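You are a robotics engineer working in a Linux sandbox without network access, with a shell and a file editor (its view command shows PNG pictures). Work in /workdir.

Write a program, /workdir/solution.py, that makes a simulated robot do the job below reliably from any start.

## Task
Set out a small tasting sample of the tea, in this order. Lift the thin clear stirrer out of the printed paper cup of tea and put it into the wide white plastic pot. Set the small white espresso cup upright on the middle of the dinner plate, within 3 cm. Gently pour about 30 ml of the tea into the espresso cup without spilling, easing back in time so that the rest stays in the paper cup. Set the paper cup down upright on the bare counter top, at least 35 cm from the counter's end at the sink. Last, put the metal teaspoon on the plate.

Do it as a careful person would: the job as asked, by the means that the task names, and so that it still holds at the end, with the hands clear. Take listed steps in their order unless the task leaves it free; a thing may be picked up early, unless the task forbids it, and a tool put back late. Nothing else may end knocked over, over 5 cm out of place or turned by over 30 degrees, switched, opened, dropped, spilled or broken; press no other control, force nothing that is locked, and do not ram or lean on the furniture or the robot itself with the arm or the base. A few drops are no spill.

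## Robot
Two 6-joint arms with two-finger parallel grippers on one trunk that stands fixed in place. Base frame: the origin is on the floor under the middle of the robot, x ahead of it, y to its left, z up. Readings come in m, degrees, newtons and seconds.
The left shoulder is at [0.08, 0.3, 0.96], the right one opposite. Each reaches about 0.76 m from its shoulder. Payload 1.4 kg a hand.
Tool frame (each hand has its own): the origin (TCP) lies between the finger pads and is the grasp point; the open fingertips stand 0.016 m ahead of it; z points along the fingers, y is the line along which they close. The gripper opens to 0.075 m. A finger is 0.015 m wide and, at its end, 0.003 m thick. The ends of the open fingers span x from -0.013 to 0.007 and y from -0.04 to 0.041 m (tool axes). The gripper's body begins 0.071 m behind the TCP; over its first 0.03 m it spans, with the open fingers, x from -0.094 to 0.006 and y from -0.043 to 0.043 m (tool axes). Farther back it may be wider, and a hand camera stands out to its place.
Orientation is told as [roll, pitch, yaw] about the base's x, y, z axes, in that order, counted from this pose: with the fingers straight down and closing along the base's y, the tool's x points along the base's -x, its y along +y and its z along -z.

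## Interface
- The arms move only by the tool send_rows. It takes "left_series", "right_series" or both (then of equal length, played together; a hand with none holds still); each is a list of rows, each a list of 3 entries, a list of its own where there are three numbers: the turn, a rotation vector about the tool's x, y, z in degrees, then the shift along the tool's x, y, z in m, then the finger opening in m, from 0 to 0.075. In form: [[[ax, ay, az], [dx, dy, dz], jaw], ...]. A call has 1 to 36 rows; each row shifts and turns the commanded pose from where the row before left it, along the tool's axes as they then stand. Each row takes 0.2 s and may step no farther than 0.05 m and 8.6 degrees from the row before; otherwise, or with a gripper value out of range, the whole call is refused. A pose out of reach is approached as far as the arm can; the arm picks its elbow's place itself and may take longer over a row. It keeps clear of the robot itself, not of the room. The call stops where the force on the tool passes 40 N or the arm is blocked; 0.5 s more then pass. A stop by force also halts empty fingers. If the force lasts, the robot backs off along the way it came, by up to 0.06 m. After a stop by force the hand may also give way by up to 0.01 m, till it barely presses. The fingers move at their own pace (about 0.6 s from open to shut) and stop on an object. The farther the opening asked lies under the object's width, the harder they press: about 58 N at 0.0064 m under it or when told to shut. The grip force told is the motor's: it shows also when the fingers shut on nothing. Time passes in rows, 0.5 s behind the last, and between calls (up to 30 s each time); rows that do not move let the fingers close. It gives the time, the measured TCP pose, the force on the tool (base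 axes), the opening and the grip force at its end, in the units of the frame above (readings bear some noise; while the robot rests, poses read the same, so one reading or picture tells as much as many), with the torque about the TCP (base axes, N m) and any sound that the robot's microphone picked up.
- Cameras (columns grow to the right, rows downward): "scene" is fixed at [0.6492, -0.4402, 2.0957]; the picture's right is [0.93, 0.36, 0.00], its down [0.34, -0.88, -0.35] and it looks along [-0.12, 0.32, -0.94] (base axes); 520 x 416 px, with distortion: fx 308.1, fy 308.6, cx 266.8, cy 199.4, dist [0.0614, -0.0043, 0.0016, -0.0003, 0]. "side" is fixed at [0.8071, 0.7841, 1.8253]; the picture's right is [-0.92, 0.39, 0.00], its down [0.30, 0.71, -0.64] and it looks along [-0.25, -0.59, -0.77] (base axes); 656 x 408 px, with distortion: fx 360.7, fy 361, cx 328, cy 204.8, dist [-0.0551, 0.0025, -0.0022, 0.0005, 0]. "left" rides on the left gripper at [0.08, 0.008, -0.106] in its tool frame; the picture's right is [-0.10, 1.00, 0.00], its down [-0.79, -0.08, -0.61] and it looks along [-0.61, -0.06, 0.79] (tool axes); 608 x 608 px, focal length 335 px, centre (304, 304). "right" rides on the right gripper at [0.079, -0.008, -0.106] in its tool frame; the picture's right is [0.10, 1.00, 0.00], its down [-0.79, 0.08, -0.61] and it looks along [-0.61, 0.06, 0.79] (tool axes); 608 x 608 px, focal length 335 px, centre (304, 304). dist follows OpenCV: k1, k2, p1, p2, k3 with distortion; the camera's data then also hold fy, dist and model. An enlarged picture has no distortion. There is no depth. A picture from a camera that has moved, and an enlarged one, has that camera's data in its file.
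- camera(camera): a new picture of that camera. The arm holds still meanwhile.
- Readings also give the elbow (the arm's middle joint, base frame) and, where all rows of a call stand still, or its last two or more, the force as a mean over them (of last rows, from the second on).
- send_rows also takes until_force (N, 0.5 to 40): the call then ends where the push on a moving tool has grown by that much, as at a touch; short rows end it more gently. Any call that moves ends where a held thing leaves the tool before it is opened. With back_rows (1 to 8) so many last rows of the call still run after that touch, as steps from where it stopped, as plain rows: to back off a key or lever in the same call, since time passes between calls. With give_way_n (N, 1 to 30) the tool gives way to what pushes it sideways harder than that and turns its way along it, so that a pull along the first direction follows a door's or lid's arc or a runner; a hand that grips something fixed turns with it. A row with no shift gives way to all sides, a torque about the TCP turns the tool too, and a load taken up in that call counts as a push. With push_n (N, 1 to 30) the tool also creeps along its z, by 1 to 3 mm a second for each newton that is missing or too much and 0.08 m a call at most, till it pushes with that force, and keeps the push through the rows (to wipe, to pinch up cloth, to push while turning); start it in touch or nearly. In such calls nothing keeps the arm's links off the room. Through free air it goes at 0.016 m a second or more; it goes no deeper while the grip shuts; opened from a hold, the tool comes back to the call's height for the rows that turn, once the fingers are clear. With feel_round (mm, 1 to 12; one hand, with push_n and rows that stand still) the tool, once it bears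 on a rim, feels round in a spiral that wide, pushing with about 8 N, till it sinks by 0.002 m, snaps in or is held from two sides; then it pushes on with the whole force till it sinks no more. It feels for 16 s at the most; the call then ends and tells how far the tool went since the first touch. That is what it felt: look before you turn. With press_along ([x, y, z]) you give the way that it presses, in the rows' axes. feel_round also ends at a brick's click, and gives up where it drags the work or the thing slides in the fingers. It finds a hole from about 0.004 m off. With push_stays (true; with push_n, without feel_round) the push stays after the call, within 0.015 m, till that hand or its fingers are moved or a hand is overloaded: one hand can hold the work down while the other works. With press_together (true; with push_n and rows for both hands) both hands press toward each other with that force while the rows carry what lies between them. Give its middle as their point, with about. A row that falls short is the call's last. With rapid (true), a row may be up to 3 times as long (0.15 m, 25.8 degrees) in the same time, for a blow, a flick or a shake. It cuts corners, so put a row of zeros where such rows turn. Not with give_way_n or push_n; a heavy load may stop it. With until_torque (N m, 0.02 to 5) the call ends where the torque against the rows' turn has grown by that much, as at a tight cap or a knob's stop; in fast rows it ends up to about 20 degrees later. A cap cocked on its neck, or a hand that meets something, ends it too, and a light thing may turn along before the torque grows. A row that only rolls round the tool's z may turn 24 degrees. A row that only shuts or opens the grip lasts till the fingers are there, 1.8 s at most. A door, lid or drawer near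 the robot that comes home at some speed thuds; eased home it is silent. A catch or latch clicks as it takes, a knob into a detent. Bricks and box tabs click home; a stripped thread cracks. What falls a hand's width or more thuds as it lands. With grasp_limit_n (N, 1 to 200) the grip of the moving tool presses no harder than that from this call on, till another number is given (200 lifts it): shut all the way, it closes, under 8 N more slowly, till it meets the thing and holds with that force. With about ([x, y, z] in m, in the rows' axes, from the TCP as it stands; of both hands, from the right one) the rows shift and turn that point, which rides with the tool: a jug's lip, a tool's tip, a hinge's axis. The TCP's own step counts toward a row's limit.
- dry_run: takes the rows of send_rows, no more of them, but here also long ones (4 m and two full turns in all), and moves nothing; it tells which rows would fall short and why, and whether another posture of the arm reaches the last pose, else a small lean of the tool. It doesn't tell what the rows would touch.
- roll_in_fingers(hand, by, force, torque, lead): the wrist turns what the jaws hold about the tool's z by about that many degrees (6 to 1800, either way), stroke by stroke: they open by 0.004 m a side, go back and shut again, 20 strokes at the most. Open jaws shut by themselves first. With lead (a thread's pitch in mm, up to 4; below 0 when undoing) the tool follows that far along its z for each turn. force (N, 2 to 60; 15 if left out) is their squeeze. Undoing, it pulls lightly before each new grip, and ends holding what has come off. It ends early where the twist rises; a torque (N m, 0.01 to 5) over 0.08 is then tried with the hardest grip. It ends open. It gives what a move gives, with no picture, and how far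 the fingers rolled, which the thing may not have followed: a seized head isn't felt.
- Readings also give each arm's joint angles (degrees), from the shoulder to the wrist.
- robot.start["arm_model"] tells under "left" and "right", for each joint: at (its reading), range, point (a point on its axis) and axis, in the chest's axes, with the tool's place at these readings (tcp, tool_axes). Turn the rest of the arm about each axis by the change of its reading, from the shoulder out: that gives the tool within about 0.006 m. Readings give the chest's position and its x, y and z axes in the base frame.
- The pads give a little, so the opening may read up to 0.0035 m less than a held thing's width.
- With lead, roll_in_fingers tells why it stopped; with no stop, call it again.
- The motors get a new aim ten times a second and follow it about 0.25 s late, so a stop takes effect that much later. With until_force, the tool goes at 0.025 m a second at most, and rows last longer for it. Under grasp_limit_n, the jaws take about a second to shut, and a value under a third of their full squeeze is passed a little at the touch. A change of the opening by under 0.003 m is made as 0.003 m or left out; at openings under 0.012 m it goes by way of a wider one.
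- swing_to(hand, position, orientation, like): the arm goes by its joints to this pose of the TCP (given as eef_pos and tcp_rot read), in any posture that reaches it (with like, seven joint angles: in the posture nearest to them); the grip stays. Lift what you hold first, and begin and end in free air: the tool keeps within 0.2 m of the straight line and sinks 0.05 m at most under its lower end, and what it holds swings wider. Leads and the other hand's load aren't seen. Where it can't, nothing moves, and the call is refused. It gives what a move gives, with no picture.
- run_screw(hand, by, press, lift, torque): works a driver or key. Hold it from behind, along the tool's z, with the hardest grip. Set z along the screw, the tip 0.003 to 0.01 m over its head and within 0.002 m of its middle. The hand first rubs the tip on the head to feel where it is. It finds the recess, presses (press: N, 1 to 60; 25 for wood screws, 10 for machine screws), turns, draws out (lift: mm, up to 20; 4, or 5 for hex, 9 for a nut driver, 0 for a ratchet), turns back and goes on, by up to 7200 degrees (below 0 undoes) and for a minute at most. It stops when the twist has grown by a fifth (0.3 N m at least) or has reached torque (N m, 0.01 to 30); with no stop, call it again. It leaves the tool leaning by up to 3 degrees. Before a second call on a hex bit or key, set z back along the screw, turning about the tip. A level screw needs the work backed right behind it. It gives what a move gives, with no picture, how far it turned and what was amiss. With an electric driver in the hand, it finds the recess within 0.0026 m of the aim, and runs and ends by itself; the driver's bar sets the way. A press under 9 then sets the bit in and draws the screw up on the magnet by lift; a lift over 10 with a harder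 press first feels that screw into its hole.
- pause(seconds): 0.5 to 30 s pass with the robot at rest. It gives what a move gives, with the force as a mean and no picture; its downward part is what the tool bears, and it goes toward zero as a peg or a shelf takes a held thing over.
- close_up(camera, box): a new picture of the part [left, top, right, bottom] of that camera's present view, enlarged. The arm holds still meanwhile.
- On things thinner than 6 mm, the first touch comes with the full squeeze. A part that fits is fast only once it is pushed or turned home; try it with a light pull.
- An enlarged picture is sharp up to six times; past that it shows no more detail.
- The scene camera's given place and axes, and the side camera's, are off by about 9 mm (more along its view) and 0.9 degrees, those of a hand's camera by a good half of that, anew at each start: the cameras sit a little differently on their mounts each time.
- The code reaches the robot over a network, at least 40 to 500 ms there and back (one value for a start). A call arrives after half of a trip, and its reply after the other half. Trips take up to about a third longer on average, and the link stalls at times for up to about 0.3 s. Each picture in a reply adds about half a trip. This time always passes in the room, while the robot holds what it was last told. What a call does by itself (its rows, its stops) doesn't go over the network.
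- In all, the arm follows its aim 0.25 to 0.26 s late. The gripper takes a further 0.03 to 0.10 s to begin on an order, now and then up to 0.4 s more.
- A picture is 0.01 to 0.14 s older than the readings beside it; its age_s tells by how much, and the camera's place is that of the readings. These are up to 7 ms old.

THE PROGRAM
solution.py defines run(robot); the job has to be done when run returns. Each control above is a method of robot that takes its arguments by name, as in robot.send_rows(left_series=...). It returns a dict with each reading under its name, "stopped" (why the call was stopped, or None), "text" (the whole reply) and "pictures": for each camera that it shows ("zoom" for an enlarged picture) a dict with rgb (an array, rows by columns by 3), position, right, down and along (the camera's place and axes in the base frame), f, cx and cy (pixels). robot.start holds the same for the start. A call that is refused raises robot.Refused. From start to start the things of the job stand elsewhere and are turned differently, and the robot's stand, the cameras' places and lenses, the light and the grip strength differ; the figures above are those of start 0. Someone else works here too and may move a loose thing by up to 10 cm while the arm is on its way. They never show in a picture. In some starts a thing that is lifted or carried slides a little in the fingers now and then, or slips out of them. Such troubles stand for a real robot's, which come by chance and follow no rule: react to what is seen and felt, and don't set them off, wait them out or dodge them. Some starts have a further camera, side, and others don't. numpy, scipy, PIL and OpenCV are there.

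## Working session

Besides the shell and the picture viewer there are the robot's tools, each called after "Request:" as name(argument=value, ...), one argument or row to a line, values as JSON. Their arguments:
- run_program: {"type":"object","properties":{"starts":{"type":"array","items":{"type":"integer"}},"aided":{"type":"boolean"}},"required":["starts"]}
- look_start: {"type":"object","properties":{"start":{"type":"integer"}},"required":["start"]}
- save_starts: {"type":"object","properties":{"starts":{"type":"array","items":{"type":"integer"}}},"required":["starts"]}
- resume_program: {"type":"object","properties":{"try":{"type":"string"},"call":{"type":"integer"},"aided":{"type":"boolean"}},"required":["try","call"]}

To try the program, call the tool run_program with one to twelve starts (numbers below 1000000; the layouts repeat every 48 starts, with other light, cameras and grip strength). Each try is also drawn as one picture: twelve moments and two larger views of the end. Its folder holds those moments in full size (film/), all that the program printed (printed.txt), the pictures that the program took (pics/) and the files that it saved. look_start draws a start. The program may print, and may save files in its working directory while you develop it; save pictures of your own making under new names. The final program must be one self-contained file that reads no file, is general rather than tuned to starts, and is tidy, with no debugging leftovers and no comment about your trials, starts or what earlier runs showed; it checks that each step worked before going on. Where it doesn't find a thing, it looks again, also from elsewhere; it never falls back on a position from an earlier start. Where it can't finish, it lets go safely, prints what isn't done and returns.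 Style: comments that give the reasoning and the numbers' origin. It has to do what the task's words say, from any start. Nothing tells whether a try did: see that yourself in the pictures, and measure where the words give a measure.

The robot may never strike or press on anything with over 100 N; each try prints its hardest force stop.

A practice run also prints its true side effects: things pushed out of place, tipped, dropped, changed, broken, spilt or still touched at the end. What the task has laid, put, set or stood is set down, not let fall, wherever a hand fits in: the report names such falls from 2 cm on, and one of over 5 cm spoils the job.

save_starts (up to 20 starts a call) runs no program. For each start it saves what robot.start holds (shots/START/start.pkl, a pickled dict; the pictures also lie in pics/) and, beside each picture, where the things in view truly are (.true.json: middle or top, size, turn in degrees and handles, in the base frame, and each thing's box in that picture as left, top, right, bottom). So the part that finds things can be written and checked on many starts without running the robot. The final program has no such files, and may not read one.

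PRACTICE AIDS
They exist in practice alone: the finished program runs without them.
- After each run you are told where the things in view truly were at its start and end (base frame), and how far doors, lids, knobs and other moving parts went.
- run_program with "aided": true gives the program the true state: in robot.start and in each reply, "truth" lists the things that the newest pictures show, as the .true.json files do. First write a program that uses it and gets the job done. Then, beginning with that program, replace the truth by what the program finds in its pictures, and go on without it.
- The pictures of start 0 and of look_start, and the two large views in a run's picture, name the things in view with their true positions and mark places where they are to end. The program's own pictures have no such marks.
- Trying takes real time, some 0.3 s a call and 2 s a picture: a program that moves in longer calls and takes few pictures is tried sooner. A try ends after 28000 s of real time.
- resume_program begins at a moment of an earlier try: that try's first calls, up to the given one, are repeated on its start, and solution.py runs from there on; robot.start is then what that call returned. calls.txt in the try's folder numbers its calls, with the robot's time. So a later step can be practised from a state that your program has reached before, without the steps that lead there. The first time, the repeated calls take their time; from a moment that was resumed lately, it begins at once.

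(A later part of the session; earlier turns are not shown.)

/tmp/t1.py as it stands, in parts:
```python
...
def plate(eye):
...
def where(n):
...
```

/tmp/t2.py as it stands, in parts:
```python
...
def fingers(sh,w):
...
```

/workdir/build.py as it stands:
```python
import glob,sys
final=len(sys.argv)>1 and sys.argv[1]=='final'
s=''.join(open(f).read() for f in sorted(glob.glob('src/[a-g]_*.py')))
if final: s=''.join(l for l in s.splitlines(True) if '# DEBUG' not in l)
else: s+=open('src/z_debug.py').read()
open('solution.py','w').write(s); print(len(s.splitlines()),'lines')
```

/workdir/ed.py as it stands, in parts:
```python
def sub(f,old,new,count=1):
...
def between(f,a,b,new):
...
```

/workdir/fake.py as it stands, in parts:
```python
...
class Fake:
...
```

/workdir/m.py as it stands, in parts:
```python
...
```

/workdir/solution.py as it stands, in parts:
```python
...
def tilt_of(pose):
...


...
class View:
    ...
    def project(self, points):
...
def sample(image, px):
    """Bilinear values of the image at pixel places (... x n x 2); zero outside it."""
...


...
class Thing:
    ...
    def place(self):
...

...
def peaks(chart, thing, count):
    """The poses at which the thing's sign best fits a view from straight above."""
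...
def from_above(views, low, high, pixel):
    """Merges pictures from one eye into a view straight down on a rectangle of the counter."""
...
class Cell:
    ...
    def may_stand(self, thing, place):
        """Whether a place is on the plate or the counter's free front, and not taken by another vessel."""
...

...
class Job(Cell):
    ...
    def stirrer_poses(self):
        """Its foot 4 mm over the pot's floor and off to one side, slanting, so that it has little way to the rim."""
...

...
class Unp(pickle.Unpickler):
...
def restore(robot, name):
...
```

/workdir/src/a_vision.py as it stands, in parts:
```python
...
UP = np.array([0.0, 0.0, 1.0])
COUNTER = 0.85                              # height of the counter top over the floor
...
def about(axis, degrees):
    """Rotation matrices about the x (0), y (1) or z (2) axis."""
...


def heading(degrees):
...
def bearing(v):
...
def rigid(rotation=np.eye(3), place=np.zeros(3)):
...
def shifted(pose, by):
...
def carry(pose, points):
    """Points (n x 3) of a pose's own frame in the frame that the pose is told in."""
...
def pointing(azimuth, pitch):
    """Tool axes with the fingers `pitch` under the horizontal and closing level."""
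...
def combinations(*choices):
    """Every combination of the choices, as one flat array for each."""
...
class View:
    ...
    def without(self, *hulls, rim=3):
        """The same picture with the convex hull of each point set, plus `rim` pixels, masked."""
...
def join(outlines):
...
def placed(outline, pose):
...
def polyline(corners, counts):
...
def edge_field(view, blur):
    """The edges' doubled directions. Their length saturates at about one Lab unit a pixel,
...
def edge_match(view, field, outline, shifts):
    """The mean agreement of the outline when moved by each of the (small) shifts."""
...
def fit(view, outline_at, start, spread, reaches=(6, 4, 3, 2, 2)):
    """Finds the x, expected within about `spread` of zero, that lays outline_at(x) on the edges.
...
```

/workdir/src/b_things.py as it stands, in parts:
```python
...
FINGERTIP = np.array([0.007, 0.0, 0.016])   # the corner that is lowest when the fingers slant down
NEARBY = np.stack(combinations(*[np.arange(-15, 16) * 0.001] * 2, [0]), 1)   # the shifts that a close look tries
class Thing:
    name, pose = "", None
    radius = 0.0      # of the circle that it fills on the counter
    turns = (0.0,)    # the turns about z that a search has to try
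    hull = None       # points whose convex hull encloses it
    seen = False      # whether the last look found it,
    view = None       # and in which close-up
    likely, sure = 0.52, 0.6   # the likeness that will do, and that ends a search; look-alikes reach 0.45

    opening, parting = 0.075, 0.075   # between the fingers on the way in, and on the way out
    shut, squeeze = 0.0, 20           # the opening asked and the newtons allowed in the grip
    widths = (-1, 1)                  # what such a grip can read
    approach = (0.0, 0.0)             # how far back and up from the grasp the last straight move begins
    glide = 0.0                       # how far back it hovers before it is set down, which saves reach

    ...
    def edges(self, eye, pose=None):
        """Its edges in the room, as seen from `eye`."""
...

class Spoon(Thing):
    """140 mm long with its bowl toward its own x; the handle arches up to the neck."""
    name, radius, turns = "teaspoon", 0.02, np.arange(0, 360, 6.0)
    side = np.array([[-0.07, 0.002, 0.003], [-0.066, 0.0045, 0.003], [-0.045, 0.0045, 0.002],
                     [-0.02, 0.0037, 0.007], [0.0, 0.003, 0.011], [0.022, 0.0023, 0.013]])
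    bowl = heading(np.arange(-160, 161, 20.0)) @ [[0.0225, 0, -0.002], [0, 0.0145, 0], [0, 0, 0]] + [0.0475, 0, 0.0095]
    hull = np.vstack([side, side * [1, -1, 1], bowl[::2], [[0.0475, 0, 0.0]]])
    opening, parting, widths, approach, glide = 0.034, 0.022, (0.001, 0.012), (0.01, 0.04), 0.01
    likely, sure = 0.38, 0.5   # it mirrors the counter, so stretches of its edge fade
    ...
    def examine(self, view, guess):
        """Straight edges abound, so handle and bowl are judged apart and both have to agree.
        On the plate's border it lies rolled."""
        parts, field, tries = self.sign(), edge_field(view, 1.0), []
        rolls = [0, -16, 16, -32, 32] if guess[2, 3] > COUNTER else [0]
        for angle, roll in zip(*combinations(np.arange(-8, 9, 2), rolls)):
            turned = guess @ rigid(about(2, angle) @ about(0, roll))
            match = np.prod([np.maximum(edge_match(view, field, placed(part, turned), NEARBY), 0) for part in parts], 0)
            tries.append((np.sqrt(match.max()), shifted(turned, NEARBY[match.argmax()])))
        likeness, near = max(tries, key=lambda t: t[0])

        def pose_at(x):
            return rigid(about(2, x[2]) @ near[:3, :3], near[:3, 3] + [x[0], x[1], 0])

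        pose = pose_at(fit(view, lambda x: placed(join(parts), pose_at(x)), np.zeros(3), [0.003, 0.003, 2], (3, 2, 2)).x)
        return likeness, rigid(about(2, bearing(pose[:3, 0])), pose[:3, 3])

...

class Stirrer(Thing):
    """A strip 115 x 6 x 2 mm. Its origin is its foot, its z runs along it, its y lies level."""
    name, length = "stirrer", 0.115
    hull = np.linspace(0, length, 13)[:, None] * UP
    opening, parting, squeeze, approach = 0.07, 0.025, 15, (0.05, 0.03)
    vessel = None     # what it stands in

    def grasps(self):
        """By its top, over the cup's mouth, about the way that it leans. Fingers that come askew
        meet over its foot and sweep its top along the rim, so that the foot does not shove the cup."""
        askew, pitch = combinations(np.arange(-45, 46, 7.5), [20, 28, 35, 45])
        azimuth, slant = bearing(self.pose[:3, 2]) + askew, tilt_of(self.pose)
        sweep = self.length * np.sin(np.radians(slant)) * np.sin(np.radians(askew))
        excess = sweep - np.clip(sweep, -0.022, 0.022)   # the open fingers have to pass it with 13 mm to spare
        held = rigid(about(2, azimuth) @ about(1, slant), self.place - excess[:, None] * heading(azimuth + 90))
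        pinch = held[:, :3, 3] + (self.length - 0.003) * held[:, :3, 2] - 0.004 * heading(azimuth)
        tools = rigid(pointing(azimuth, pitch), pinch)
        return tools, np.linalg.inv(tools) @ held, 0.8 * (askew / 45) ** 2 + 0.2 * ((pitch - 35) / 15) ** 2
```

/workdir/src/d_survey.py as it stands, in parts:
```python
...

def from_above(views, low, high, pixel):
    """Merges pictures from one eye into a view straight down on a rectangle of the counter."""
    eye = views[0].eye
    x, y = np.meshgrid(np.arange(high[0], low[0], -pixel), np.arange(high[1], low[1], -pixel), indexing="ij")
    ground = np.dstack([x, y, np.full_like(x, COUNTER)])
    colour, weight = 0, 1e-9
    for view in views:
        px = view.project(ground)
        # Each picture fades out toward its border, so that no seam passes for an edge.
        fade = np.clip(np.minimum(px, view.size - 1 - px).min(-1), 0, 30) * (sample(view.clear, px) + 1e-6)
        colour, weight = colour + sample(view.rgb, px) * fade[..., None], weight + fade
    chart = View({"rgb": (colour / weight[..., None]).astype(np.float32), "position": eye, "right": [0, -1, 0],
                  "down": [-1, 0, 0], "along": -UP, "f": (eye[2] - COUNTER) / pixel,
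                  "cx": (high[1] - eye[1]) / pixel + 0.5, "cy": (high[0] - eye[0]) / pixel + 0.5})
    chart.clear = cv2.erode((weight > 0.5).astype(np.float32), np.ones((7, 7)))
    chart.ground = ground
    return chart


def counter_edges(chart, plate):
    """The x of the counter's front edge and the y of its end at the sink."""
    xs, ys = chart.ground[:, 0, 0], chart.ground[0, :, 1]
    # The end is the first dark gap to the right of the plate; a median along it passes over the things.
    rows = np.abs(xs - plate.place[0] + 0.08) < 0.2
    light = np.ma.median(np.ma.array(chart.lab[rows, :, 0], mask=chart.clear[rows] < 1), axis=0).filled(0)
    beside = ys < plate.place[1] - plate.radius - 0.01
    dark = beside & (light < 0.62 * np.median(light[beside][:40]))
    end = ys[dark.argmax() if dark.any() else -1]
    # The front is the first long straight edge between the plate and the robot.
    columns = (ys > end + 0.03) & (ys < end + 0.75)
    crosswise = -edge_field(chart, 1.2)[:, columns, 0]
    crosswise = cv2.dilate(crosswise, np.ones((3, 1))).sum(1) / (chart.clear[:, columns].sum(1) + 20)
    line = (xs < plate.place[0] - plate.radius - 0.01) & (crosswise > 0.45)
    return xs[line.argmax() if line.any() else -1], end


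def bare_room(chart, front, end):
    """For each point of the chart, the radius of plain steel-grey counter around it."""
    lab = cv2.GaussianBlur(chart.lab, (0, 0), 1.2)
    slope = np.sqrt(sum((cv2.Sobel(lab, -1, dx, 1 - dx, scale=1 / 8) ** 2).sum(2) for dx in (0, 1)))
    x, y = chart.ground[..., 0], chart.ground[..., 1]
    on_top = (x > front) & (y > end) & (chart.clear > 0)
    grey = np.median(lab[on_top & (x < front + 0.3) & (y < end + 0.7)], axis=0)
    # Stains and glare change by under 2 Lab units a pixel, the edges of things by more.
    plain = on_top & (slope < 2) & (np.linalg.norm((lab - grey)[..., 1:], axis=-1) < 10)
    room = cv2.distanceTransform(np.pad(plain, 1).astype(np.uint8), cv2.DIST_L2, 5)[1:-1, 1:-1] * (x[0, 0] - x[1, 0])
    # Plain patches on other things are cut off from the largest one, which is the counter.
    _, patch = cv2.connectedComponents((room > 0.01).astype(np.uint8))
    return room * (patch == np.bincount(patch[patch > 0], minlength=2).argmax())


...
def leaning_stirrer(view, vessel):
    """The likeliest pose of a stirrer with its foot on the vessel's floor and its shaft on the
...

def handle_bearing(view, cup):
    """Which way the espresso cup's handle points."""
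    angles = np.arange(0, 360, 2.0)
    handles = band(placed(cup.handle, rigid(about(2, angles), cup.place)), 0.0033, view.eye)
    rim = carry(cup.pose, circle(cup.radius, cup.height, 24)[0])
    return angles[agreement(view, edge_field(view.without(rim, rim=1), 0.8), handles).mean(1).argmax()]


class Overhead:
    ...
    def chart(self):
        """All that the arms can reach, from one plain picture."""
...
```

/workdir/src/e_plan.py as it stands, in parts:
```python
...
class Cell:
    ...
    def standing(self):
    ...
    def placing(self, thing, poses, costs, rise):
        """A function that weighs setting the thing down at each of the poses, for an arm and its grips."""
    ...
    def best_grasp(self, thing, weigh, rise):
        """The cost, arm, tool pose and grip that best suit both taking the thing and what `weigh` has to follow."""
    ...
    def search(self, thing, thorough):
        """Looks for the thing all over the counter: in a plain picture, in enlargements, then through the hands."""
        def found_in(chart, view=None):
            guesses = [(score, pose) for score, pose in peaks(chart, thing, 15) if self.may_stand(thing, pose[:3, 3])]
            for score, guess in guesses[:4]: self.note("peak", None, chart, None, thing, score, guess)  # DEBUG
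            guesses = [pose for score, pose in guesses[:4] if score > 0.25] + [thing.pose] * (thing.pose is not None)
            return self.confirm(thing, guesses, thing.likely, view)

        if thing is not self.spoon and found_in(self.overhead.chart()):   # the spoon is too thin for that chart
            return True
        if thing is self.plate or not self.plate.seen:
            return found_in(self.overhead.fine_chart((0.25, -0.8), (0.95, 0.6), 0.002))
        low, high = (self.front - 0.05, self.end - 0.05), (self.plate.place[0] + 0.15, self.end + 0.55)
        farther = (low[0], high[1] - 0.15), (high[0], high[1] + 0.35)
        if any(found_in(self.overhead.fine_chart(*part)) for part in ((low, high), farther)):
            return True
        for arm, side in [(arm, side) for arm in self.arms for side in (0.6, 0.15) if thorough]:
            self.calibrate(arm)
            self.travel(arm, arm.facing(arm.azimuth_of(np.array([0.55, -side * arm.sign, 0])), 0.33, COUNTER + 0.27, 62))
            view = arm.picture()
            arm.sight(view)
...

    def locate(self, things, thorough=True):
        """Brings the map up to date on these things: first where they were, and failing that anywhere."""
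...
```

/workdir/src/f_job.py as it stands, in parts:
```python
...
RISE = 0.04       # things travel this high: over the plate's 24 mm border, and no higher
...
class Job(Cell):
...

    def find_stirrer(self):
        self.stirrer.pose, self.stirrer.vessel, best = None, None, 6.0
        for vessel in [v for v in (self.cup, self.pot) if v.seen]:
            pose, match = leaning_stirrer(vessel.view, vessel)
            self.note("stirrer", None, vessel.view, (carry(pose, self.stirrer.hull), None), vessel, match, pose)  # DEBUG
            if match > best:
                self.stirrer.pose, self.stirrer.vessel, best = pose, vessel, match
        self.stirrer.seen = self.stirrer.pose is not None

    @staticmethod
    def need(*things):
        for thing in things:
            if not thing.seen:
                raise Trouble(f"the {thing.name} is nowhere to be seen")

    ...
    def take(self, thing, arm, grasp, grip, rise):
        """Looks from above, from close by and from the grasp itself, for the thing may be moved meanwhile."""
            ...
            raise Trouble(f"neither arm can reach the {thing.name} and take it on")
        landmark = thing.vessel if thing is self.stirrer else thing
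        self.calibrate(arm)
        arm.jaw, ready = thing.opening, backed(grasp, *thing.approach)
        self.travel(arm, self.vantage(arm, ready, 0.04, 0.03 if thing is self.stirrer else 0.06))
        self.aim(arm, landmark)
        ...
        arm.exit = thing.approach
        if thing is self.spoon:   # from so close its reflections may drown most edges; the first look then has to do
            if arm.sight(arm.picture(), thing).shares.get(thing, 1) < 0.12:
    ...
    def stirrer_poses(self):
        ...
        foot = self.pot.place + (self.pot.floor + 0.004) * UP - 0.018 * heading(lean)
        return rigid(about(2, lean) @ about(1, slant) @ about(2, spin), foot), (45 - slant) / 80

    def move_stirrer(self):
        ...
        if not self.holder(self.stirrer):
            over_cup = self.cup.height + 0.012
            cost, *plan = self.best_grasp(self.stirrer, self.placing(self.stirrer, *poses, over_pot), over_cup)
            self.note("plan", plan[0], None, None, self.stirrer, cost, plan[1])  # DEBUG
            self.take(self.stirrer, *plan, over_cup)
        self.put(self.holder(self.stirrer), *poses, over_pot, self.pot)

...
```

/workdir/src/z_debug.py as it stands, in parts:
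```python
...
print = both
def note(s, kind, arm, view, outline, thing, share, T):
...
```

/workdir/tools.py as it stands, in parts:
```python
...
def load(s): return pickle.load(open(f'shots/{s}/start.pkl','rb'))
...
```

View /workdir/pics/m.jpg

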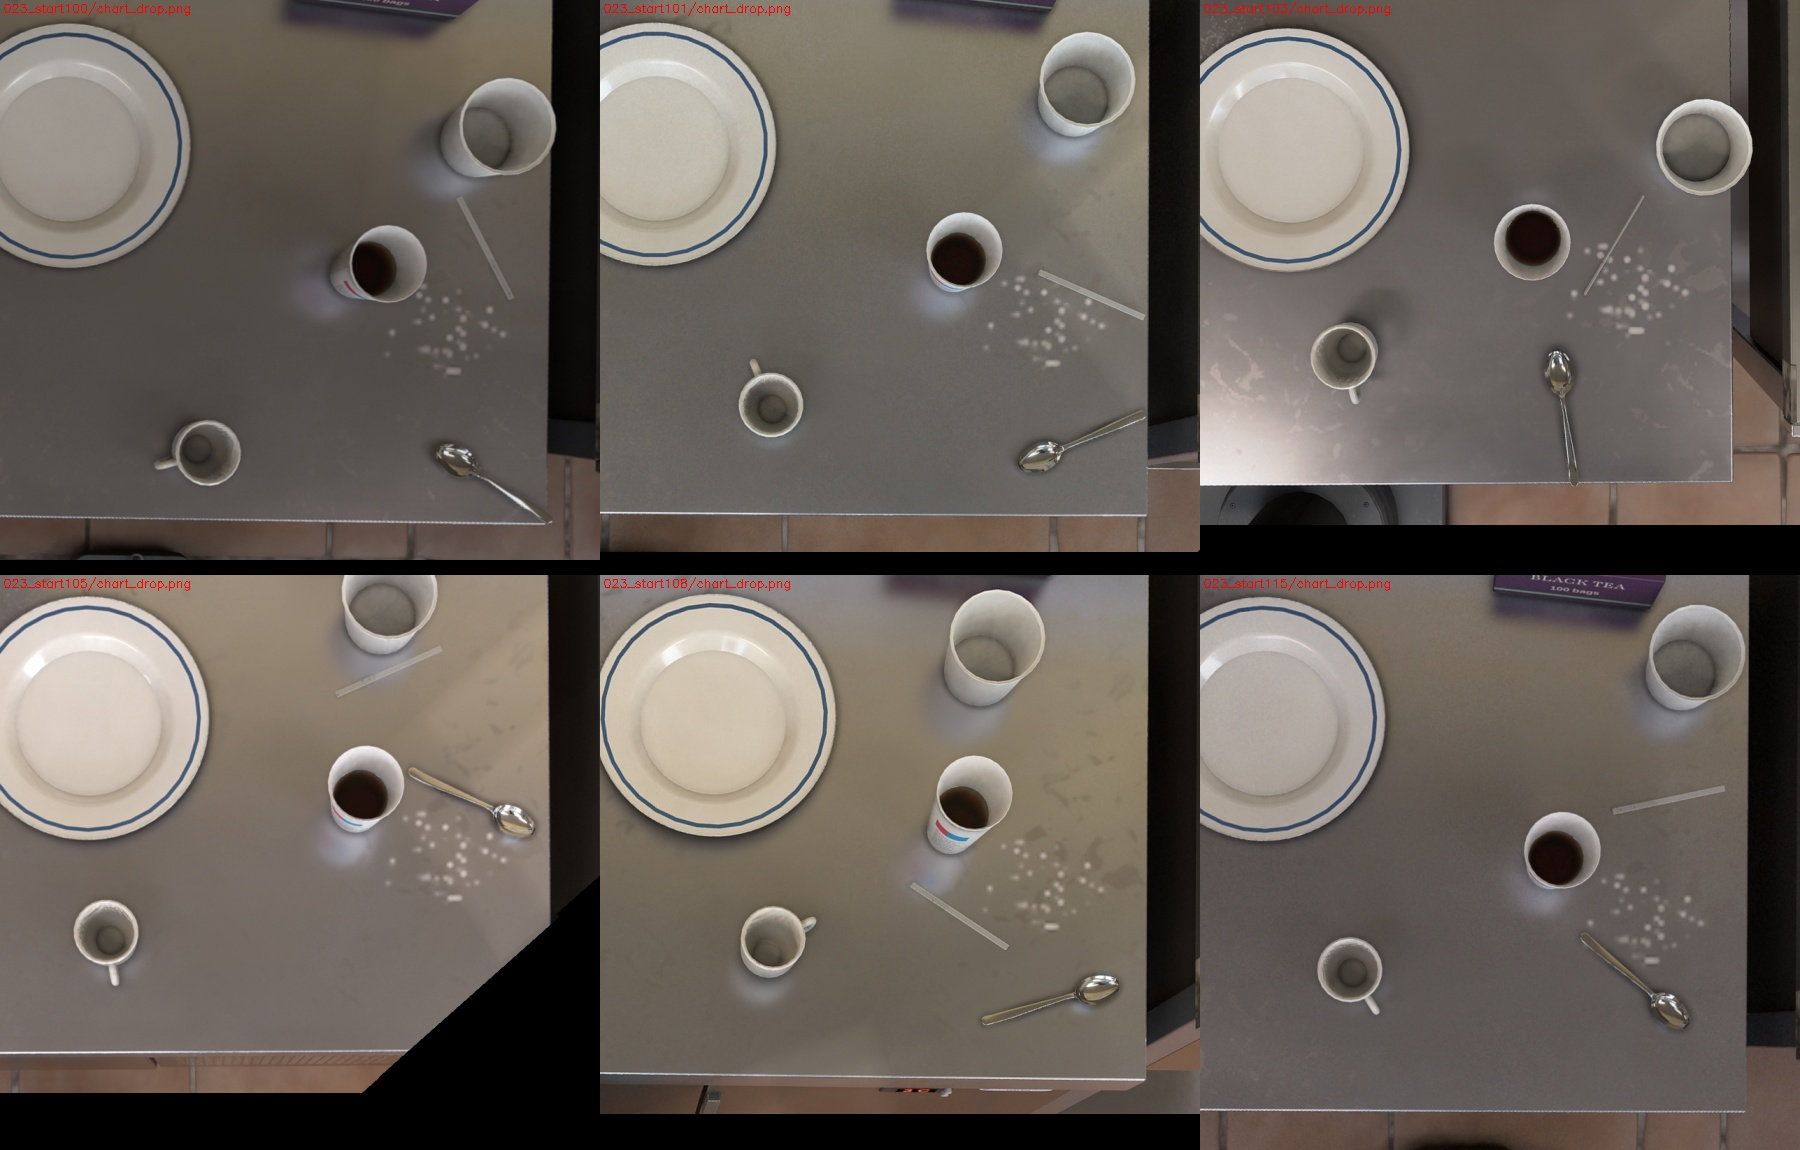

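```bash
cd /workdir && python - <<'E'
import re,glob,numpy as np
hi={'paper':[],'plastic':[]};lo=[]
for f in sorted(glob.glob('runs/02[0-2]*/trace.txt')):
    m=re.findall(r'stirrer in paper cup (\S+).*\n.*stirrer in plastic pot (\S+)',open(f).read())
    for a,b in m:
        a,b=float(a),float(b)
        hi['paper' if a>b else 'plastic'].append((max(a,b),f[5:16])); lo.append((min(a,b),f[5:16]))
for k in hi: print(k,len(hi[k]),sorted(hi[k])[:10],np.median([v for v,_ in hi[k]]))
print(sorted(lo)[-8:])
E
tail -n 8 runs/023_start11[89]/trace.txt | cut -c1-200; grep -h "stirrer in" runs/023*/trace.txt | awk '{printf "%s:%s ", $4,$6} NR%4==0{print ""}'
```

```text
paper 32 [(33.6, '022_start10'), (34.46, '021_start10'), (38.63, '022_start26'), (39.47, '021_start4/'), (39.54, '020_start4/'), (40.08, '022_start25'), (40.99, '020_start38'), (42.85, '021_start32'), (42.87, '022_start32'), (42.98, '020_start22')] 49.760000000000005
plastic 139 [(30.44, '021_start15'), (30.71, '020_start22'), (30.71, '020_start22'), (30.74, '020_start22'), (30.75, '020_start22'), (30.81, '020_start22'), (31.22, '022_start19'), (31.64, '022_start19'), (31.69, '022_start19'), (31.85, '022_start27')] 58.84
[(0.12, '021_start15'), (0.13, '021_start11'), (0.14, '021_start17'), (0.14, '021_start17'), (0.17, '021_start17'), (4.45, '021_start10'), (4.49, '022_start10'), (5.3, '020_start22')]
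==> runs/023_start118/trace.txt <==
  File "solution.py", line 1520, in survey
    self.find_stirrer()
    ~~~~~~~~~~~~~~~~~^^
  File "solution.py", line 1951, in fs
    dump(s, 'state_drop.pkl'); raise ValueError('end of test')
                               ^^^^^^^^^^^^^^^^^^^^^^^^^^^^^^^
ValueError: end of test


==> runs/023_start119/trace.txt <==
  File "solution.py", line 1520, in survey
    self.find_stirrer()
    ~~~~~~~~~~~~~~~~~^^
  File "solution.py", line 1951, in fs
    dump(s, 'state_drop.pkl'); raise ValueError('end of test')
                               ^^^^^^^^^^^^^^^^^^^^^^^^^^^^^^^
ValueError: end of test

paper:50.22 plastic:-2.85 put:stirrer paper:-1.89 
plastic:-2.9 paper:57.04 plastic:-3.6 put:stirrer 
paper:-3.47 plastic:-2.83 paper:34.26 plastic:-0.8 
put:stirrer paper:-5.53 plastic:-0.15 paper:60.36 
plastic:1.92 put:stirrer paper:-2.65 plastic:2.1 
paper:57.77 plastic:6.63 put:stirrer paper:-1.09 
plastic:6.92 paper:52.22 plastic:-3.46 put:stirrer 
paper:-3.78 plastic:-3.45 paper:46.78 plastic:3.86 
put:stirrer paper:-0.84 plastic:3.93 paper:47.1 
plastic:-2.73 put:stirrer paper:-2.15 plastic:-2.83 
```

```bash
cd /workdir && python m.py 2 700 runs/023_start{118,119}/chart_drop.png
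```

```text
(no output)
```

View /workdir/pics/m.jpg

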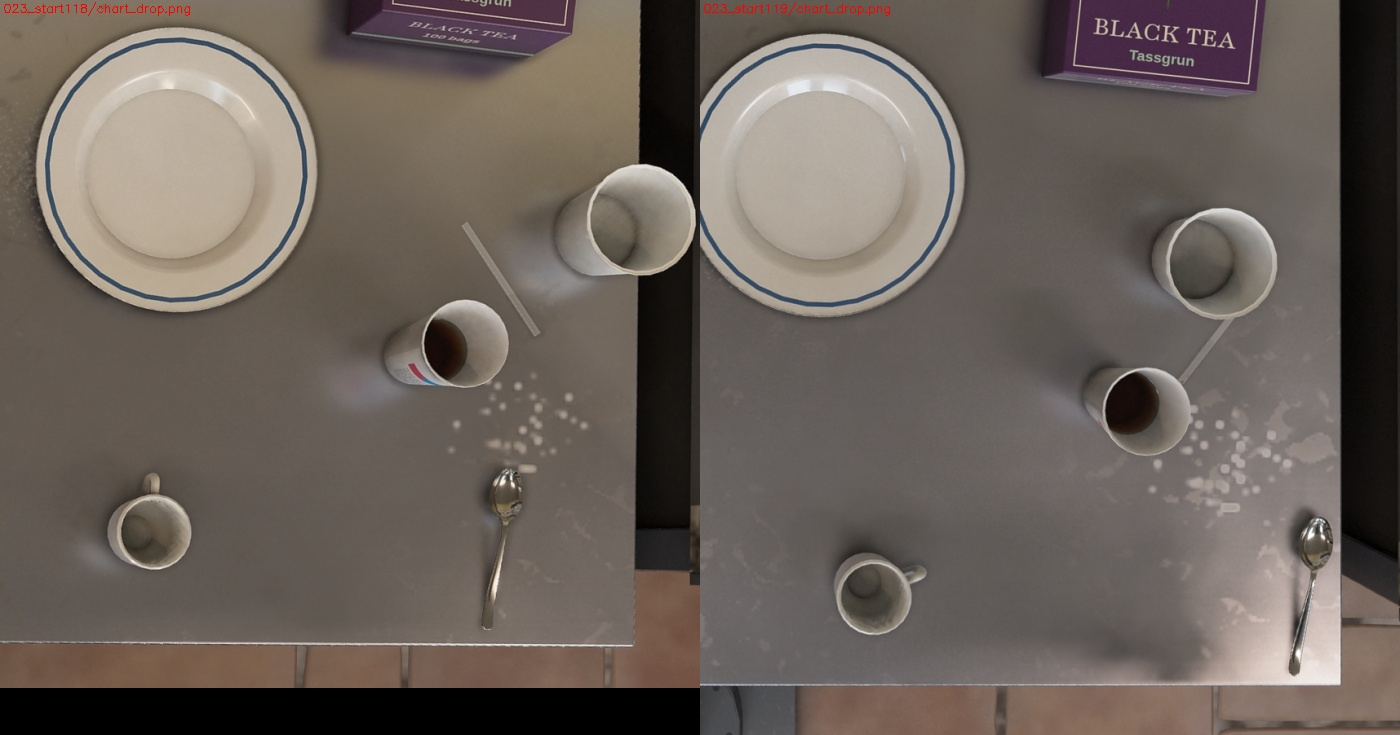

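```bash
cd /workdir && python - <<'E'
from ed import *
s=open('src/b_things.py').read()
a=s.index('class Spoon(Thing):'); b=s.index('class Stirrer(Thing):')
new='''class Flat(Thing):
    """A thin thing that lies along its own x."""
    radius = 0.02
    opening, parting, approach, glide = 0.034, 0.022, (0.01, 0.04), 0.01
    pinches = {}   # the places along it where it may be taken, each with a cost

    def outline(self, eye):
        return join(self.sign())

    def examine(self, view, guess):
        """Straight edges abound, so the parts of its sign are judged apart and all have to agree.
        On the plate's border it lies rolled."""
        parts, field, tries = self.sign(), edge_field(view, 1.0), []
        rolls = [0, -16, 16, -32, 32] if guess[2, 3] > COUNTER else [0]
        for angle, roll in zip(*combinations(np.arange(-8, 9, 2), rolls)):
            turned = guess @ rigid(about(2, angle) @ about(0, roll))
            match = np.prod([np.maximum(edge_match(view, field, placed(part, turned), NEARBY), 0) for part in parts], 0)
            tries.append((match.max() ** (1 / len(parts)), shifted(turned, NEARBY[match.argmax()])))
        likeness, near = max(tries, key=lambda t: t[0])

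        def pose_at(x):
            return rigid(about(2, x[2]) @ near[:3, :3], near[:3, 3] + [x[0], x[1], 0])

        pose = pose_at(fit(view, lambda x: placed(join(parts), pose_at(x)), np.zeros(3), [0.003, 0.003, 2], (3, 2, 2)).x)
        return likeness, rigid(about(2, bearing(pose[:3, 0])), pose[:3, 3])

    def grasps(self):
        """From either end, with the fingertips down on the counter. Fingers that come askew turn it
        into line as they shut, so its grip is the same as without."""
        end, along, askew, pitch = combinations(
            [0, 180], list(self.pinches), [-30, -15, 0, 15, 30], [40, 45, 52, 60, 70, 80])
        pinch, axes = along[:, None] * [1, 0, 0], pointing(end, pitch)
        own = rigid(axes, -axes @ FINGERTIP - 0.003 * heading(end))
        return (self.pose @ rigid(about(2, askew), pinch) @ own, np.linalg.inv(shifted(own, pinch)),
                0.1 * ((pitch - 60) / 20) ** 2 + 0.6 * (askew / 30) ** 2 + [self.pinches[x] for x in along])


class Spoon(Flat):
    """140 mm long with its bowl toward its own x; the handle arches up to the neck."""
    name, turns, widths = "teaspoon", np.arange(0, 360, 6.0), (0.001, 0.012)
    side = np.array([[-0.07, 0.002, 0.003], [-0.066, 0.0045, 0.003], [-0.045, 0.0045, 0.002],
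                     [-0.02, 0.0037, 0.007], [0.0, 0.003, 0.011], [0.022, 0.0023, 0.013]])
    bowl = heading(np.arange(-160, 161, 20.0)) @ [[0.0225, 0, -0.002], [0, 0.0145, 0], [0, 0, 0]] + [0.0475, 0, 0.0095]
    hull = np.vstack([side, side * [1, -1, 1], bowl[::2], [[0.0475, 0, 0.0]]])
    pinches = {-0.004: 0.0, -0.02: 0.3}   # near its balance
    likely, sure = 0.38, 0.5              # it mirrors the counter, so stretches of its edge fade

    def sign(self):
        return [join([polyline(self.side * [1, y, 1], [1, 10, 12, 10, 10]) for y in (1, -1)]),
                polyline(self.bowl, [3] * 16)]


'''
s=s[:a]+new+s[b:]
s=s.replace('''    vessel = None     # what it stands in

''','''    from_feet = np.eye(4)[None]   # its pose as told from each end that may be its foot

''')
s+='''

class FallenStirrer(Flat):
    """The stirrer as it lies on the counter, if it has slipped out of the fingers."""
    name, turns, squeeze = "stirrer", np.arange(0, 180, 2.0), Stirrer.squeeze
    hull = (Stirrer.hull - Stirrer.length / 2 * UP) @ about(1, -90) + 0.001 * UP
    from_feet = rigid(about(1, -90) @ about(2, [0, 180]), Stirrer.length / 2 * UP)
    pinches = {-0.045: 0.0, 0.045: 0.0}

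    def sign(self):
        """Its two long edges. It shows 6 mm wide, or 3 if it stands on one of them."""
        return [polyline(self.hull[[0, -1]] + [0, y, 0], [40]) for y in (0.0023, -0.0023)]
'''
s=s.replace('''    seen = False      # whether the last look found it,
''','''    vessel = None     # what it stands in, if anything
    seen = False      # whether the last look found it,
''')
open('src/b_things.py','w').write(s)

between('f_job.py','    def find_stirrer(self):','    @staticmethod\n    def need','''    def find_stirrer(self):
        """In the paper cup or the pot, where it scores over 30 and an empty vessel under 8, or else on the counter."""
        self.stirrer, best = Stirrer(), 15.0
        for vessel in [v for v in (self.cup, self.pot) if v.seen]:
            pose, match = leaning_stirrer(vessel.view, vessel)
            self.note("stirrer", None, vessel.view, (carry(pose, self.stirrer.hull), None), vessel, match, pose)  # DEBUG
            if match > best:
                self.stirrer.pose, self.stirrer.vessel, self.stirrer.seen, best = pose, vessel, True, match
        if not self.stirrer.seen:
            self.stirrer = FallenStirrer()
            self.locate([self.stirrer])

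''')
sub('f_job.py','landmark = thing.vessel if thing is self.stirrer else thing','landmark = thing.vessel or thing')
sub('f_job.py','0.03 if thing is self.stirrer else 0.06','0.03 if thing.vessel else 0.06')
sub('f_job.py','if thing is self.spoon:   # from so close its reflections','if isinstance(thing, Flat):   # from so close, reflections')
sub('f_job.py','''        return rigid(about(2, lean) @ about(1, slant) @ about(2, spin), foot), (45 - slant) / 80''','''        poses = rigid(about(2, lean) @ about(1, slant) @ about(2, spin), foot) @ self.stirrer.from_feet[:, None]
        return np.concatenate(poses), np.tile((45 - slant) / 80, len(poses))''')
sub('f_job.py','''            over_cup = self.cup.height + 0.012
            cost, *plan = self.best_grasp(self.stirrer, self.placing(self.stirrer, *poses, over_pot), over_cup)
''','''            rise = self.cup.height + 0.012 if self.stirrer.vessel else RISE
            cost, *plan = self.best_grasp(self.stirrer, self.placing(self.stirrer, *poses, over_pot), rise)
''')
sub('f_job.py','self.take(self.stirrer, *plan, over_cup)','self.take(self.stirrer, *plan, rise)')
sub('e_plan.py','if thing is not self.spoon and found_in(self.overhead.chart()):   # the spoon is too thin for that chart','if not isinstance(thing, Flat) and found_in(self.overhead.chart()):   # thin things drown in that chart')
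E
grep -n "def between" -A8 ed.py; grep -n "def find_stirrer" -A22 src/f_job.py; cat fake.py | head -60; cat dry.py
```

```text
3:def between(f,a,b,new):
4-    f='src/'+f; s=open(f).read(); i=s.index(a); j=s.index(b,i) if b else len(s); open(f,'w').write(s[:i]+new+s[j:])
112:    def find_stirrer(self):
113-        """In the paper cup or the pot, where it scores over 30 and an empty vessel under 8, or else on the counter."""
114-        self.stirrer, best = Stirrer(), 15.0
115-        for vessel in [v for v in (self.cup, self.pot) if v.seen]:
116-            pose, match = leaning_stirrer(vessel.view, vessel)
117-            self.note("stirrer", None, vessel.view, (carry(pose, self.stirrer.hull), None), vessel, match, pose)  # DEBUG
118-            if match > best:
119-                self.stirrer.pose, self.stirrer.vessel, self.stirrer.seen, best = pose, vessel, True, match
120-        if not self.stirrer.seen:
121-            self.stirrer = FallenStirrer()
122-            self.locate([self.stirrer])
123-
124-    @staticmethod
125-    def need(*things):
126-        for thing in things:
127-            if not thing.seen:
128-                raise Trouble(f"the {thing.name} is nowhere to be seen")
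129-
130-    def aim(self, arm, *things):
131-        """Looks through the hand: at the grip, at the thing that the hand is to meet, and at what stands next to it."""
132-        for last_look in (False, True):
133-            view = arm.picture()
134-            if isinstance(arm.load, Vessel):
"""kinematic stand-in for the robot: catches exceptions and infeasible poses without pictures"""
import numpy as np, copy
from tools import *
class Fake:
    class Refused(Exception): pass
    def __init__(s,start):
        s.start=load(start); s.r={k:v for k,v in s.start.items() if k!='pictures'}; s.r['text']=''; s.rows=0; s.cmd={}; s.soft=lambda h,p,R:(p,R); s.calls=0
    def send_rows(s,**kw):
        for h in ('left','right'):
            if h+'_series' not in kw: continue
            p,R=s.cmd.get(h) or pose(s.r,h); rows=kw[h+'_series']; assert 1<=len(rows)<=36
            for a,d,j in rows:
                if np.linalg.norm(a)>8.6 or np.linalg.norm(d)>.05 or not 0<=j<=.075: raise s.Refused(str((a,d,j)))
                p=p+R@d; R=R@Rot.from_rotvec(a,degrees=True).as_matrix()
            s.cmd[h]=(p,R); p,R=s.soft(h,p,R)
            s.r=dict(s.r); s.r[h+'_eef_pos']=p.round(5).tolist(); s.r[h+'_tcp_rot']=Rot.from_matrix(R@R0).as_euler('xyz',degrees=True).round(3).tolist(); s.r[h+'_gripper_width']=j
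        s.r['time_s']+=.2*len(rows)+.8; s.calls+=1
        return s.r
    def pause(s,seconds): return s.r
    def camera(s,camera): return {'pictures':{camera:s.start['pictures'][camera]},'stopped':None,'text':''}
    def close_up(s,camera,box): return {'pictures':{'zoom':s.start['pictures'][camera]},'stopped':None,'text':''}
"""dry run of the job's planning on a kinematic fake, with the truth in place of the pictures"""
import sys, time, traceback, numpy as np, importlib
import tools, fake
import solution as S
from solution import *
S.print=lambda *a: S.out(*a)
def dry(start, verbose=False):
    S.LINES.clear(); S.LOG.clear()
    T=tools.truth(start); rb=fake.Fake(start); job=S.Job(rb)
    def pos(n): t=T[n]; return np.array(t.get('centre',t.get('top')))
    cup=pos('paper cup'); 
    ey=T['espresso cup']['yaw']
    job.plate.pose=rigid(place=[*pos('dinner plate')[:2],.85]); job.pot.pose=rigid(place=[*pos('plastic pot')[:2],.85]); job.cup.pose=rigid(place=[*cup[:2],.85])
    job.espresso.pose=rigid(about(2,ey),[*(pos('espresso cup')-.01*heading(ey))[:2],.85])
    if 'teaspoon' in T: job.spoon.pose=rigid(about(2,T['teaspoon']['yaw']),[*pos('teaspoon')[:2],.85])
    else: return 'nospoon'
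    job.stirrer.pose=rigid(about(2,-38.)@about(1,28.),job.cup.place+[0,0,.005]-.02*heading(-38.)); job.stirrer.vessel=job.cup
    for t in job.standing(): t.seen=True
    job.tea=75.
    chart=job.overhead.chart(); job.front,job.end=counter_edges(chart,job.plate)
    room=bare_room(chart,job.front,job.end); job.bare=np.dstack([chart.ground[...,:2],room])[::8,::8].reshape(-1,3)
    job.locate=lambda *a,**k:None
    end=job.end; job.end=-9.
    job.aim=lambda *a,**k:None
    def find():
        if np.linalg.norm((job.stirrer.place-job.pot.place)[:2])<.04: job.stirrer.vessel=job.pot
    def survey():
        loaded=next((a for a in job.arms if a.load is not None),None)
        for a in job.arms:
            if a is not loaded: job.rest(a)
        if loaded is None: find()
        else: job.step_aside(loaded,job.pot if loaded.load is job.stirrer else job.plate,.03)
        if job.unread: job.sample,job.unread=job.contents(job.espresso),False
    job.survey=survey
    def contents(v):
        job.look_into(v)
        return 70. if v is job.cup else 17. if job.sample==0 else 30.
    job.contents=contents
    def cal(arm):
        if arm.calibrated: return
        middle=np.mean([t.place for t in job.landmarks()],axis=0); arm.jaw=OPEN
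        job.travel(arm,arm.facing(arm.azimuth_of(middle),.36,COUNTER+.25,48)); arm.calibrated=True
    job.calibrate=cal
    def first():
        for a in job.arms: job.rest(a)
        job.end=end; [job.calibrate(job.nearest_arm(t)) for t in job.landmarks()]
    job.first_survey=first
    for a in job.arms:
        a.sight=lambda *x:Sighting(False,{}); a.picture=lambda:job.overhead.lens
        a.holding=lambda a=a:a.load is not None
        a.touch_down=lambda goal,a=a:a.slide(goal,.04)
    def soft(h,p,R):
        a=job.arms[h=='left']; c=a.inverse(rigid(R,p))[0]; q=a.inverse(a.reading())[0]
        T=a.forward(c-np.clip(c-q,*LEAD)); return T[:3,3],T[:3,:3]
    rb.soft=soft
    t0=time.time(); res='ok'
    try: job.work()
    except Exception as e: res=traceback.format_exc() if not isinstance(e,Trouble) else str(e)
    info=[l.strip() for l in S.LINES if l.startswith(('  plan','While','  pour')) or 'lookout' in l or ' pour ' in l]
    if verbose: print('\n'.join(S.LINES))
    return '%s | sim %.0f s, %d calls, cpu %.0f s\n     '%(res,rb.r['time_s'],rb.calls,time.time()-t0)+'\n     '.join(info)
print=S._print
if __name__=='__main__':
    ss=[int(a) for a in sys.argv[1:]]
    for s in ss or [s for s in tools.starts() if s<48]: print(s,dry(s,len(ss)==1),flush=True)
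```

```bash
cd /workdir && python build.py && cat > t.py <<'E'
import solution as S, fake, glob, numpy as np, time
from solution import *
print=S._print
true={100:(.678,-.23,-62),101:(.523,-.589,-23),103:(.54,-.478,-121),105:(.681,-.485,-157),108:(.463,-.407,-33),115:(.666,-.166,-168),118:(.617,-.575,124),119:(0,0,0)}
for st in true:
    j=S.restore(fake.Fake(st%48),f'runs/023_start{st}/state_drop.pkl'); ch=S.Unp(open(f'runs/023_start{st}/chart_drop.pkl','rb')).load()
    low, high = (j.front - 0.05, j.end - 0.05), (j.plate.place[0] + 0.15, j.end + 0.55)
    c=from_above([ch],low,high,.0011); f=FallenStirrer(); t=time.time()
    print(st,true[st],'spoon',j.spoon.place.round(3),'front',j.front)
    for sc,p in [x for x in peaks(c,f,15) if j.may_stand(f,x[1][:3,3])][:4]:
        l,q=f.examine(ch,p); print('   %.2f %.2f'%(sc,l),q[:2,3].round(3),bearing(q[:3,0]).round())
    print('   t',round(time.time()-t,1))
E
python t.py
```

```text
1955 lines
100 (0.678, -0.23, -62) spoon [ 0.428 -0.226  0.85 ] front 0.40250000000001274
   t 9.2
101 (0.523, -0.589, -23) spoon [ 0.373 -0.568  0.85 ] front 0.3100000000000147
   t 9.9
103 (0.54, -0.478, -121) spoon [ 0.365 -0.433  0.85 ] front 0.30750000000001476
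   0.85 0.73 [ 0.363 -0.6  ] 0.0
   t 9.5
105 (0.681, -0.485, -157) spoon [ 0.551 -0.564  0.85 ] front 0.3100000000000147
   t 7.9
108 (0.463, -0.407, -33) spoon [ 0.352 -0.49   0.85 ] front 0.2925000000000151
   t 8.7
115 (0.666, -0.166, -168) spoon [ 0.491 -0.122  0.85 ] front 0.37000000000001343
   0.95 0.91 [ 0.876 -0.058] 84.0
   t 8.8
118 (0.617, -0.575, 124) spoon [ 0.376 -0.526  0.85 ] front 0.30750000000001476
   0.93 0.88 [ 0.81  -0.478] 83.0
   0.93 0.94 [ 0.832 -0.517] 83.0
   t 9.2
119 (0, 0, 0) spoon [ 0.365 -0.568  0.85 ] front 0.29500000000001503
   0.97 0.98 [ 0.807 -0.461] 84.0
   0.93 0.97 [ 0.811 -0.428] 84.0
   t 9.2
```

```bash
cd /workdir && python - <<'E'
from ed import *
s=open('src/b_things.py').read()
a=s.index('    def examine(self, view, guess):\n        """Straight edges abound'); b=s.index('    def grasps(self):\n        """From either end')
ex=s[a:b]; s=s[:a]+s[b:]
s=s.replace('''    def outline(self, eye):
        return join(self.sign())

''','')
ex=ex.replace('so the parts of its sign are judged apart and all have to agree','so handle and bowl are judged apart and both have to agree').replace('match.max() ** (1 / len(parts))','np.sqrt(match.max())')
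s=s.replace('''                polyline(self.bowl, [3] * 16)]

''','''                polyline(self.bowl, [3] * 16)]

    def outline(self, eye):
        return join(self.sign())

'''+ex)
s=s[:s.index('class FallenStirrer')]+'''class FallenStirrer(Flat):
    """The stirrer as it lies on the counter, if it has slipped out of the fingers."""
    name, squeeze, seen = Stirrer.name, Stirrer.squeeze, True
    hull = (Stirrer.hull - Stirrer.length / 2 * UP) @ about(1, -90) + 0.001 * UP
    from_feet = rigid(about(1, -90) @ about(2, [0, 180]), Stirrer.length / 2 * UP)
    pinches = {-0.045: 0.0, 0.045: 0.0}
    likely = 0.3   # if it stands on its side, only one of its edges fits

    def outline(self, eye):
        return join([polyline(self.hull[[0, -1]] + [0, y, 0], [40]) for y in (0.003, -0.003)])
'''
s=s.replace("Stirrer.name, Stirrer.squeeze, True","Stirrer.name, Stirrer.squeeze").replace("name, squeeze, seen =","name, squeeze =")
open('src/b_things.py','w').write(s)
sub('d_survey.py','def handle_bearing(view, cup):','''def lying_stirrer(chart, front, end):
    """The same for a stirrer on the counter: a strip that is lighter than the grey on both its sides, and that ends."""
    light, pixel = chart.lab[..., 0], chart.ground[0, 0, 0] - chart.ground[1, 0, 0]
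    usable, px = steel(chart, front, end).astype(np.float32), np.dstack(np.indices(light.shape)[::-1])
    half = round((Stirrer.length / 2 + 0.012) / pixel)
    steps, tries = np.arange(-half, half + 1), []
    for angle in np.arange(0, 180, 1.5):
        along = -heading(angle)[1::-1]   # the chart has -y to the right and -x downward
        sides = [px + side / pixel * along[::-1] * [1, -1] for side in (0.006, -0.006)]
        ridge = np.clip((light - np.maximum(*(sample(light, side) for side in sides))) / 3, -0.5, 1)
        ridge *= usable * np.minimum(*(sample(usable, side) for side in sides))
        stencil = np.zeros((len(steps),) * 2, np.float32)
        columns, rows = (half + np.outer(along, steps)).round().astype(int)
        np.add.at(stencil, (rows, columns), np.where(np.abs(steps) * pixel < Stirrer.length / 2, 1, -1))
        evidence = cv2.filter2D(ridge, -1, stencil, borderType=cv2.BORDER_CONSTANT)
        tries.append((1000 * pixel * evidence.max(), angle, *chart.ground.reshape(-1, 3)[evidence.argmax()]))
    evidence, angle, *place = max(tries)
    return rigid(about(2, angle), place), evidence


def handle_bearing(view, cup):''')
sub('d_survey.py','''def bare_room(chart, front, end):
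    """For each point of the chart, the radius of plain steel-grey counter around it."""
''','''def steel(chart, front, end):
    """Which points of the chart lie on the counter and have its grey hue."""
    x, y = chart.ground[..., 0], chart.ground[..., 1]
    on_top = (x > front) & (y > end) & (chart.clear > 0)
    grey = np.median(chart.lab[on_top & (x < front + 0.3) & (y < end + 0.7)], axis=0)
    return on_top & (np.linalg.norm(cv2.GaussianBlur(chart.lab - grey, (0, 0), 1.2)[..., 1:], axis=-1) < 10)


def bare_room(chart, front, end):
    """For each point of the chart, the radius of plain counter around it."""
''')
between('d_survey.py','''    x, y = chart.ground[..., 0], chart.ground[..., 1]
    on_top = (x > front) & (y > end) & (chart.clear > 0)
    grey = np.median(lab''','    # Plain patches on other','''    # Stains and glare change by under 2 Lab units a pixel, the edges of things by more.
    plain = steel(chart, front, end) & (slope < 2)
    room = cv2.distanceTransform(np.pad(plain, 1).astype(np.uint8), cv2.DIST_L2, 5)[1:-1, 1:-1] * chart.pixel
''')
sub('d_survey.py','light, pixel = chart.lab[..., 0], chart.ground[0, 0, 0] - chart.ground[1, 0, 0]','light, pixel = chart.lab[..., 0], chart.pixel')
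between('d_survey.py','def from_above(views','def counter_edges','''class Chart(View):
    """Pictures from one eye, merged into a view straight down on a rectangle of the counter.
    `ground` holds the point of the counter for each of its pixels, which are `pixel` wide."""

    def __init__(self, views, low, high, pixel):
        x, y = np.meshgrid(np.arange(high[0], low[0], -pixel), np.arange(high[1], low[1], -pixel), indexing="ij")
        self.ground, self.pixel = np.dstack([x, y, np.full_like(x, COUNTER)]), pixel
        eye, colour, weight = views[0].eye, 0, 1e-9
        for view in views:
            px = view.project(self.ground)
            # Each picture fades out toward its border, so that no seam passes for an edge.
            fade = np.clip(np.minimum(px, view.size - 1 - px).min(-1), 0, 30) * (sample(view.clear, px) + 1e-6)
            colour, weight = colour + sample(view.rgb, px) * fade[..., None], weight + fade
        super().__init__({"rgb": (colour / weight[..., None]).astype(np.float32), "position": eye,
                          "right": [0, -1, 0], "down": [-1, 0, 0], "along": -UP, "f": (eye[2] - COUNTER) / pixel,
                          "cx": (high[1] - eye[1]) / pixel + 0.5, "cy": (high[0] - eye[0]) / pixel + 0.5})
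        self.clear = cv2.erode((weight > 0.5).astype(np.float32), np.ones((7, 7)))


''')
sub('d_survey.py','from_above(','Chart(',0); sub('e_plan.py','from_above(','Chart(',0)
sub('e_plan.py','if not isinstance(thing, Flat) and found_in(self.overhead.chart()):   # thin things drown in that chart','if thing is not self.spoon and found_in(self.overhead.chart()):   # the spoon is too thin for that chart')
E
python build.py && cat > t.py <<'E'
import solution as S, fake, glob, numpy as np, time
from solution import *
print=S._print
true={100:(.678,-.23,-62),101:(.523,-.589,-23),103:(.54,-.478,-121),105:(.681,-.485,-157),108:(.463,-.407,-33),115:(.666,-.166,-168),118:(.617,-.575,124),119:(0,0,0)}
for st in true:
    j=S.restore(fake.Fake(st%48),f'runs/023_start{st}/state_drop.pkl'); ch=S.Unp(open(f'runs/023_start{st}/chart_drop.pkl','rb')).load()
    low, high = (j.front - 0.05, j.end - 0.05), (j.plate.place[0] + 0.15, j.end + 0.55)
    c=Chart([ch],low,high,.0011).without(*[carry(t.pose,t.hull) for t in j.standing()]); t=time.time()
    f=FallenStirrer(); f.pose,e=lying_stirrer(c,j.front,j.end); 
    q,e2=lying_stirrer(c.without(carry(f.pose,f.hull),rim=8),j.front,j.end)
    print(st,true[st],f.place.round(3),bearing(f.pose[:3,0]).round(),round(e),'second',round(e2),q[:2,3].round(3),'t',round(time.time()-t,1))
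    j.stirrer=f; f.seen=True; t=time.time()
    cost,arm,tool,grip=j.best_grasp(f,j.placing(f,*j.stirrer_poses(),j.pot.height+.012),RISE)
    print('    ',cost,arm and (arm.side,bearing(tool[:3,2]).round(),(tilt_of(tool)-90).round()),round(time.time()-t,1))
E
python t.py
```

```text
1980 lines
100 (0.678, -0.23, -62) [ 0.664 -0.218  0.85 ] 29.0 121 second 52 [ 0.588 -0.219] t 6.6
     1.504792659989241 ('right', np.float64(29.0), np.float64(52.0)) 0.2
101 (0.523, -0.589, -23) [ 0.519 -0.577  0.85 ] 68.0 120 second 59 [ 0.509 -0.548] t 6.8
     2.6493547137094753 ('right', np.float64(-83.0), np.float64(60.0)) 0.3
103 (0.54, -0.478, -121) [ 0.537 -0.482  0.85 ] 150.0 100 second 70 [ 0.44  -0.598] t 6.1
     0.40902289310183315 ('right', np.float64(-15.0), np.float64(60.0)) 0.4
105 (0.681, -0.485, -157) [ 0.681 -0.484  0.85 ] 115.0 116 second 60 [ 0.516 -0.557] t 6.5
     1.664240359364867 ('right', np.float64(-50.0), np.float64(40.0)) 0.1
108 (0.463, -0.407, -33) [ 0.441 -0.401  0.85 ] 58.0 118 second 52 [ 0.489 -0.508] t 7.3
     1.0927752575806715 ('right', np.float64(-107.0), np.float64(70.0)) 1.3
115 (0.666, -0.166, -168) [ 0.673 -0.159  0.85 ] 102.0 119 second 58 [ 0.57  -0.152] t 7.4
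     inf None 0.0
118 (0.617, -0.575, 124) [ 0.61  -0.533  0.85 ] 34.0 121 second 53 [ 0.463 -0.555] t 6.0
     1.5969594030596708 ('right', np.float64(19.0), np.float64(40.0)) 0.1
119 (0, 0, 0) [ 0.589 -0.497  0.85 ] 141.0 57 second 55 [ 0.446 -0.512] t 6.8
     inf None 0.0
```

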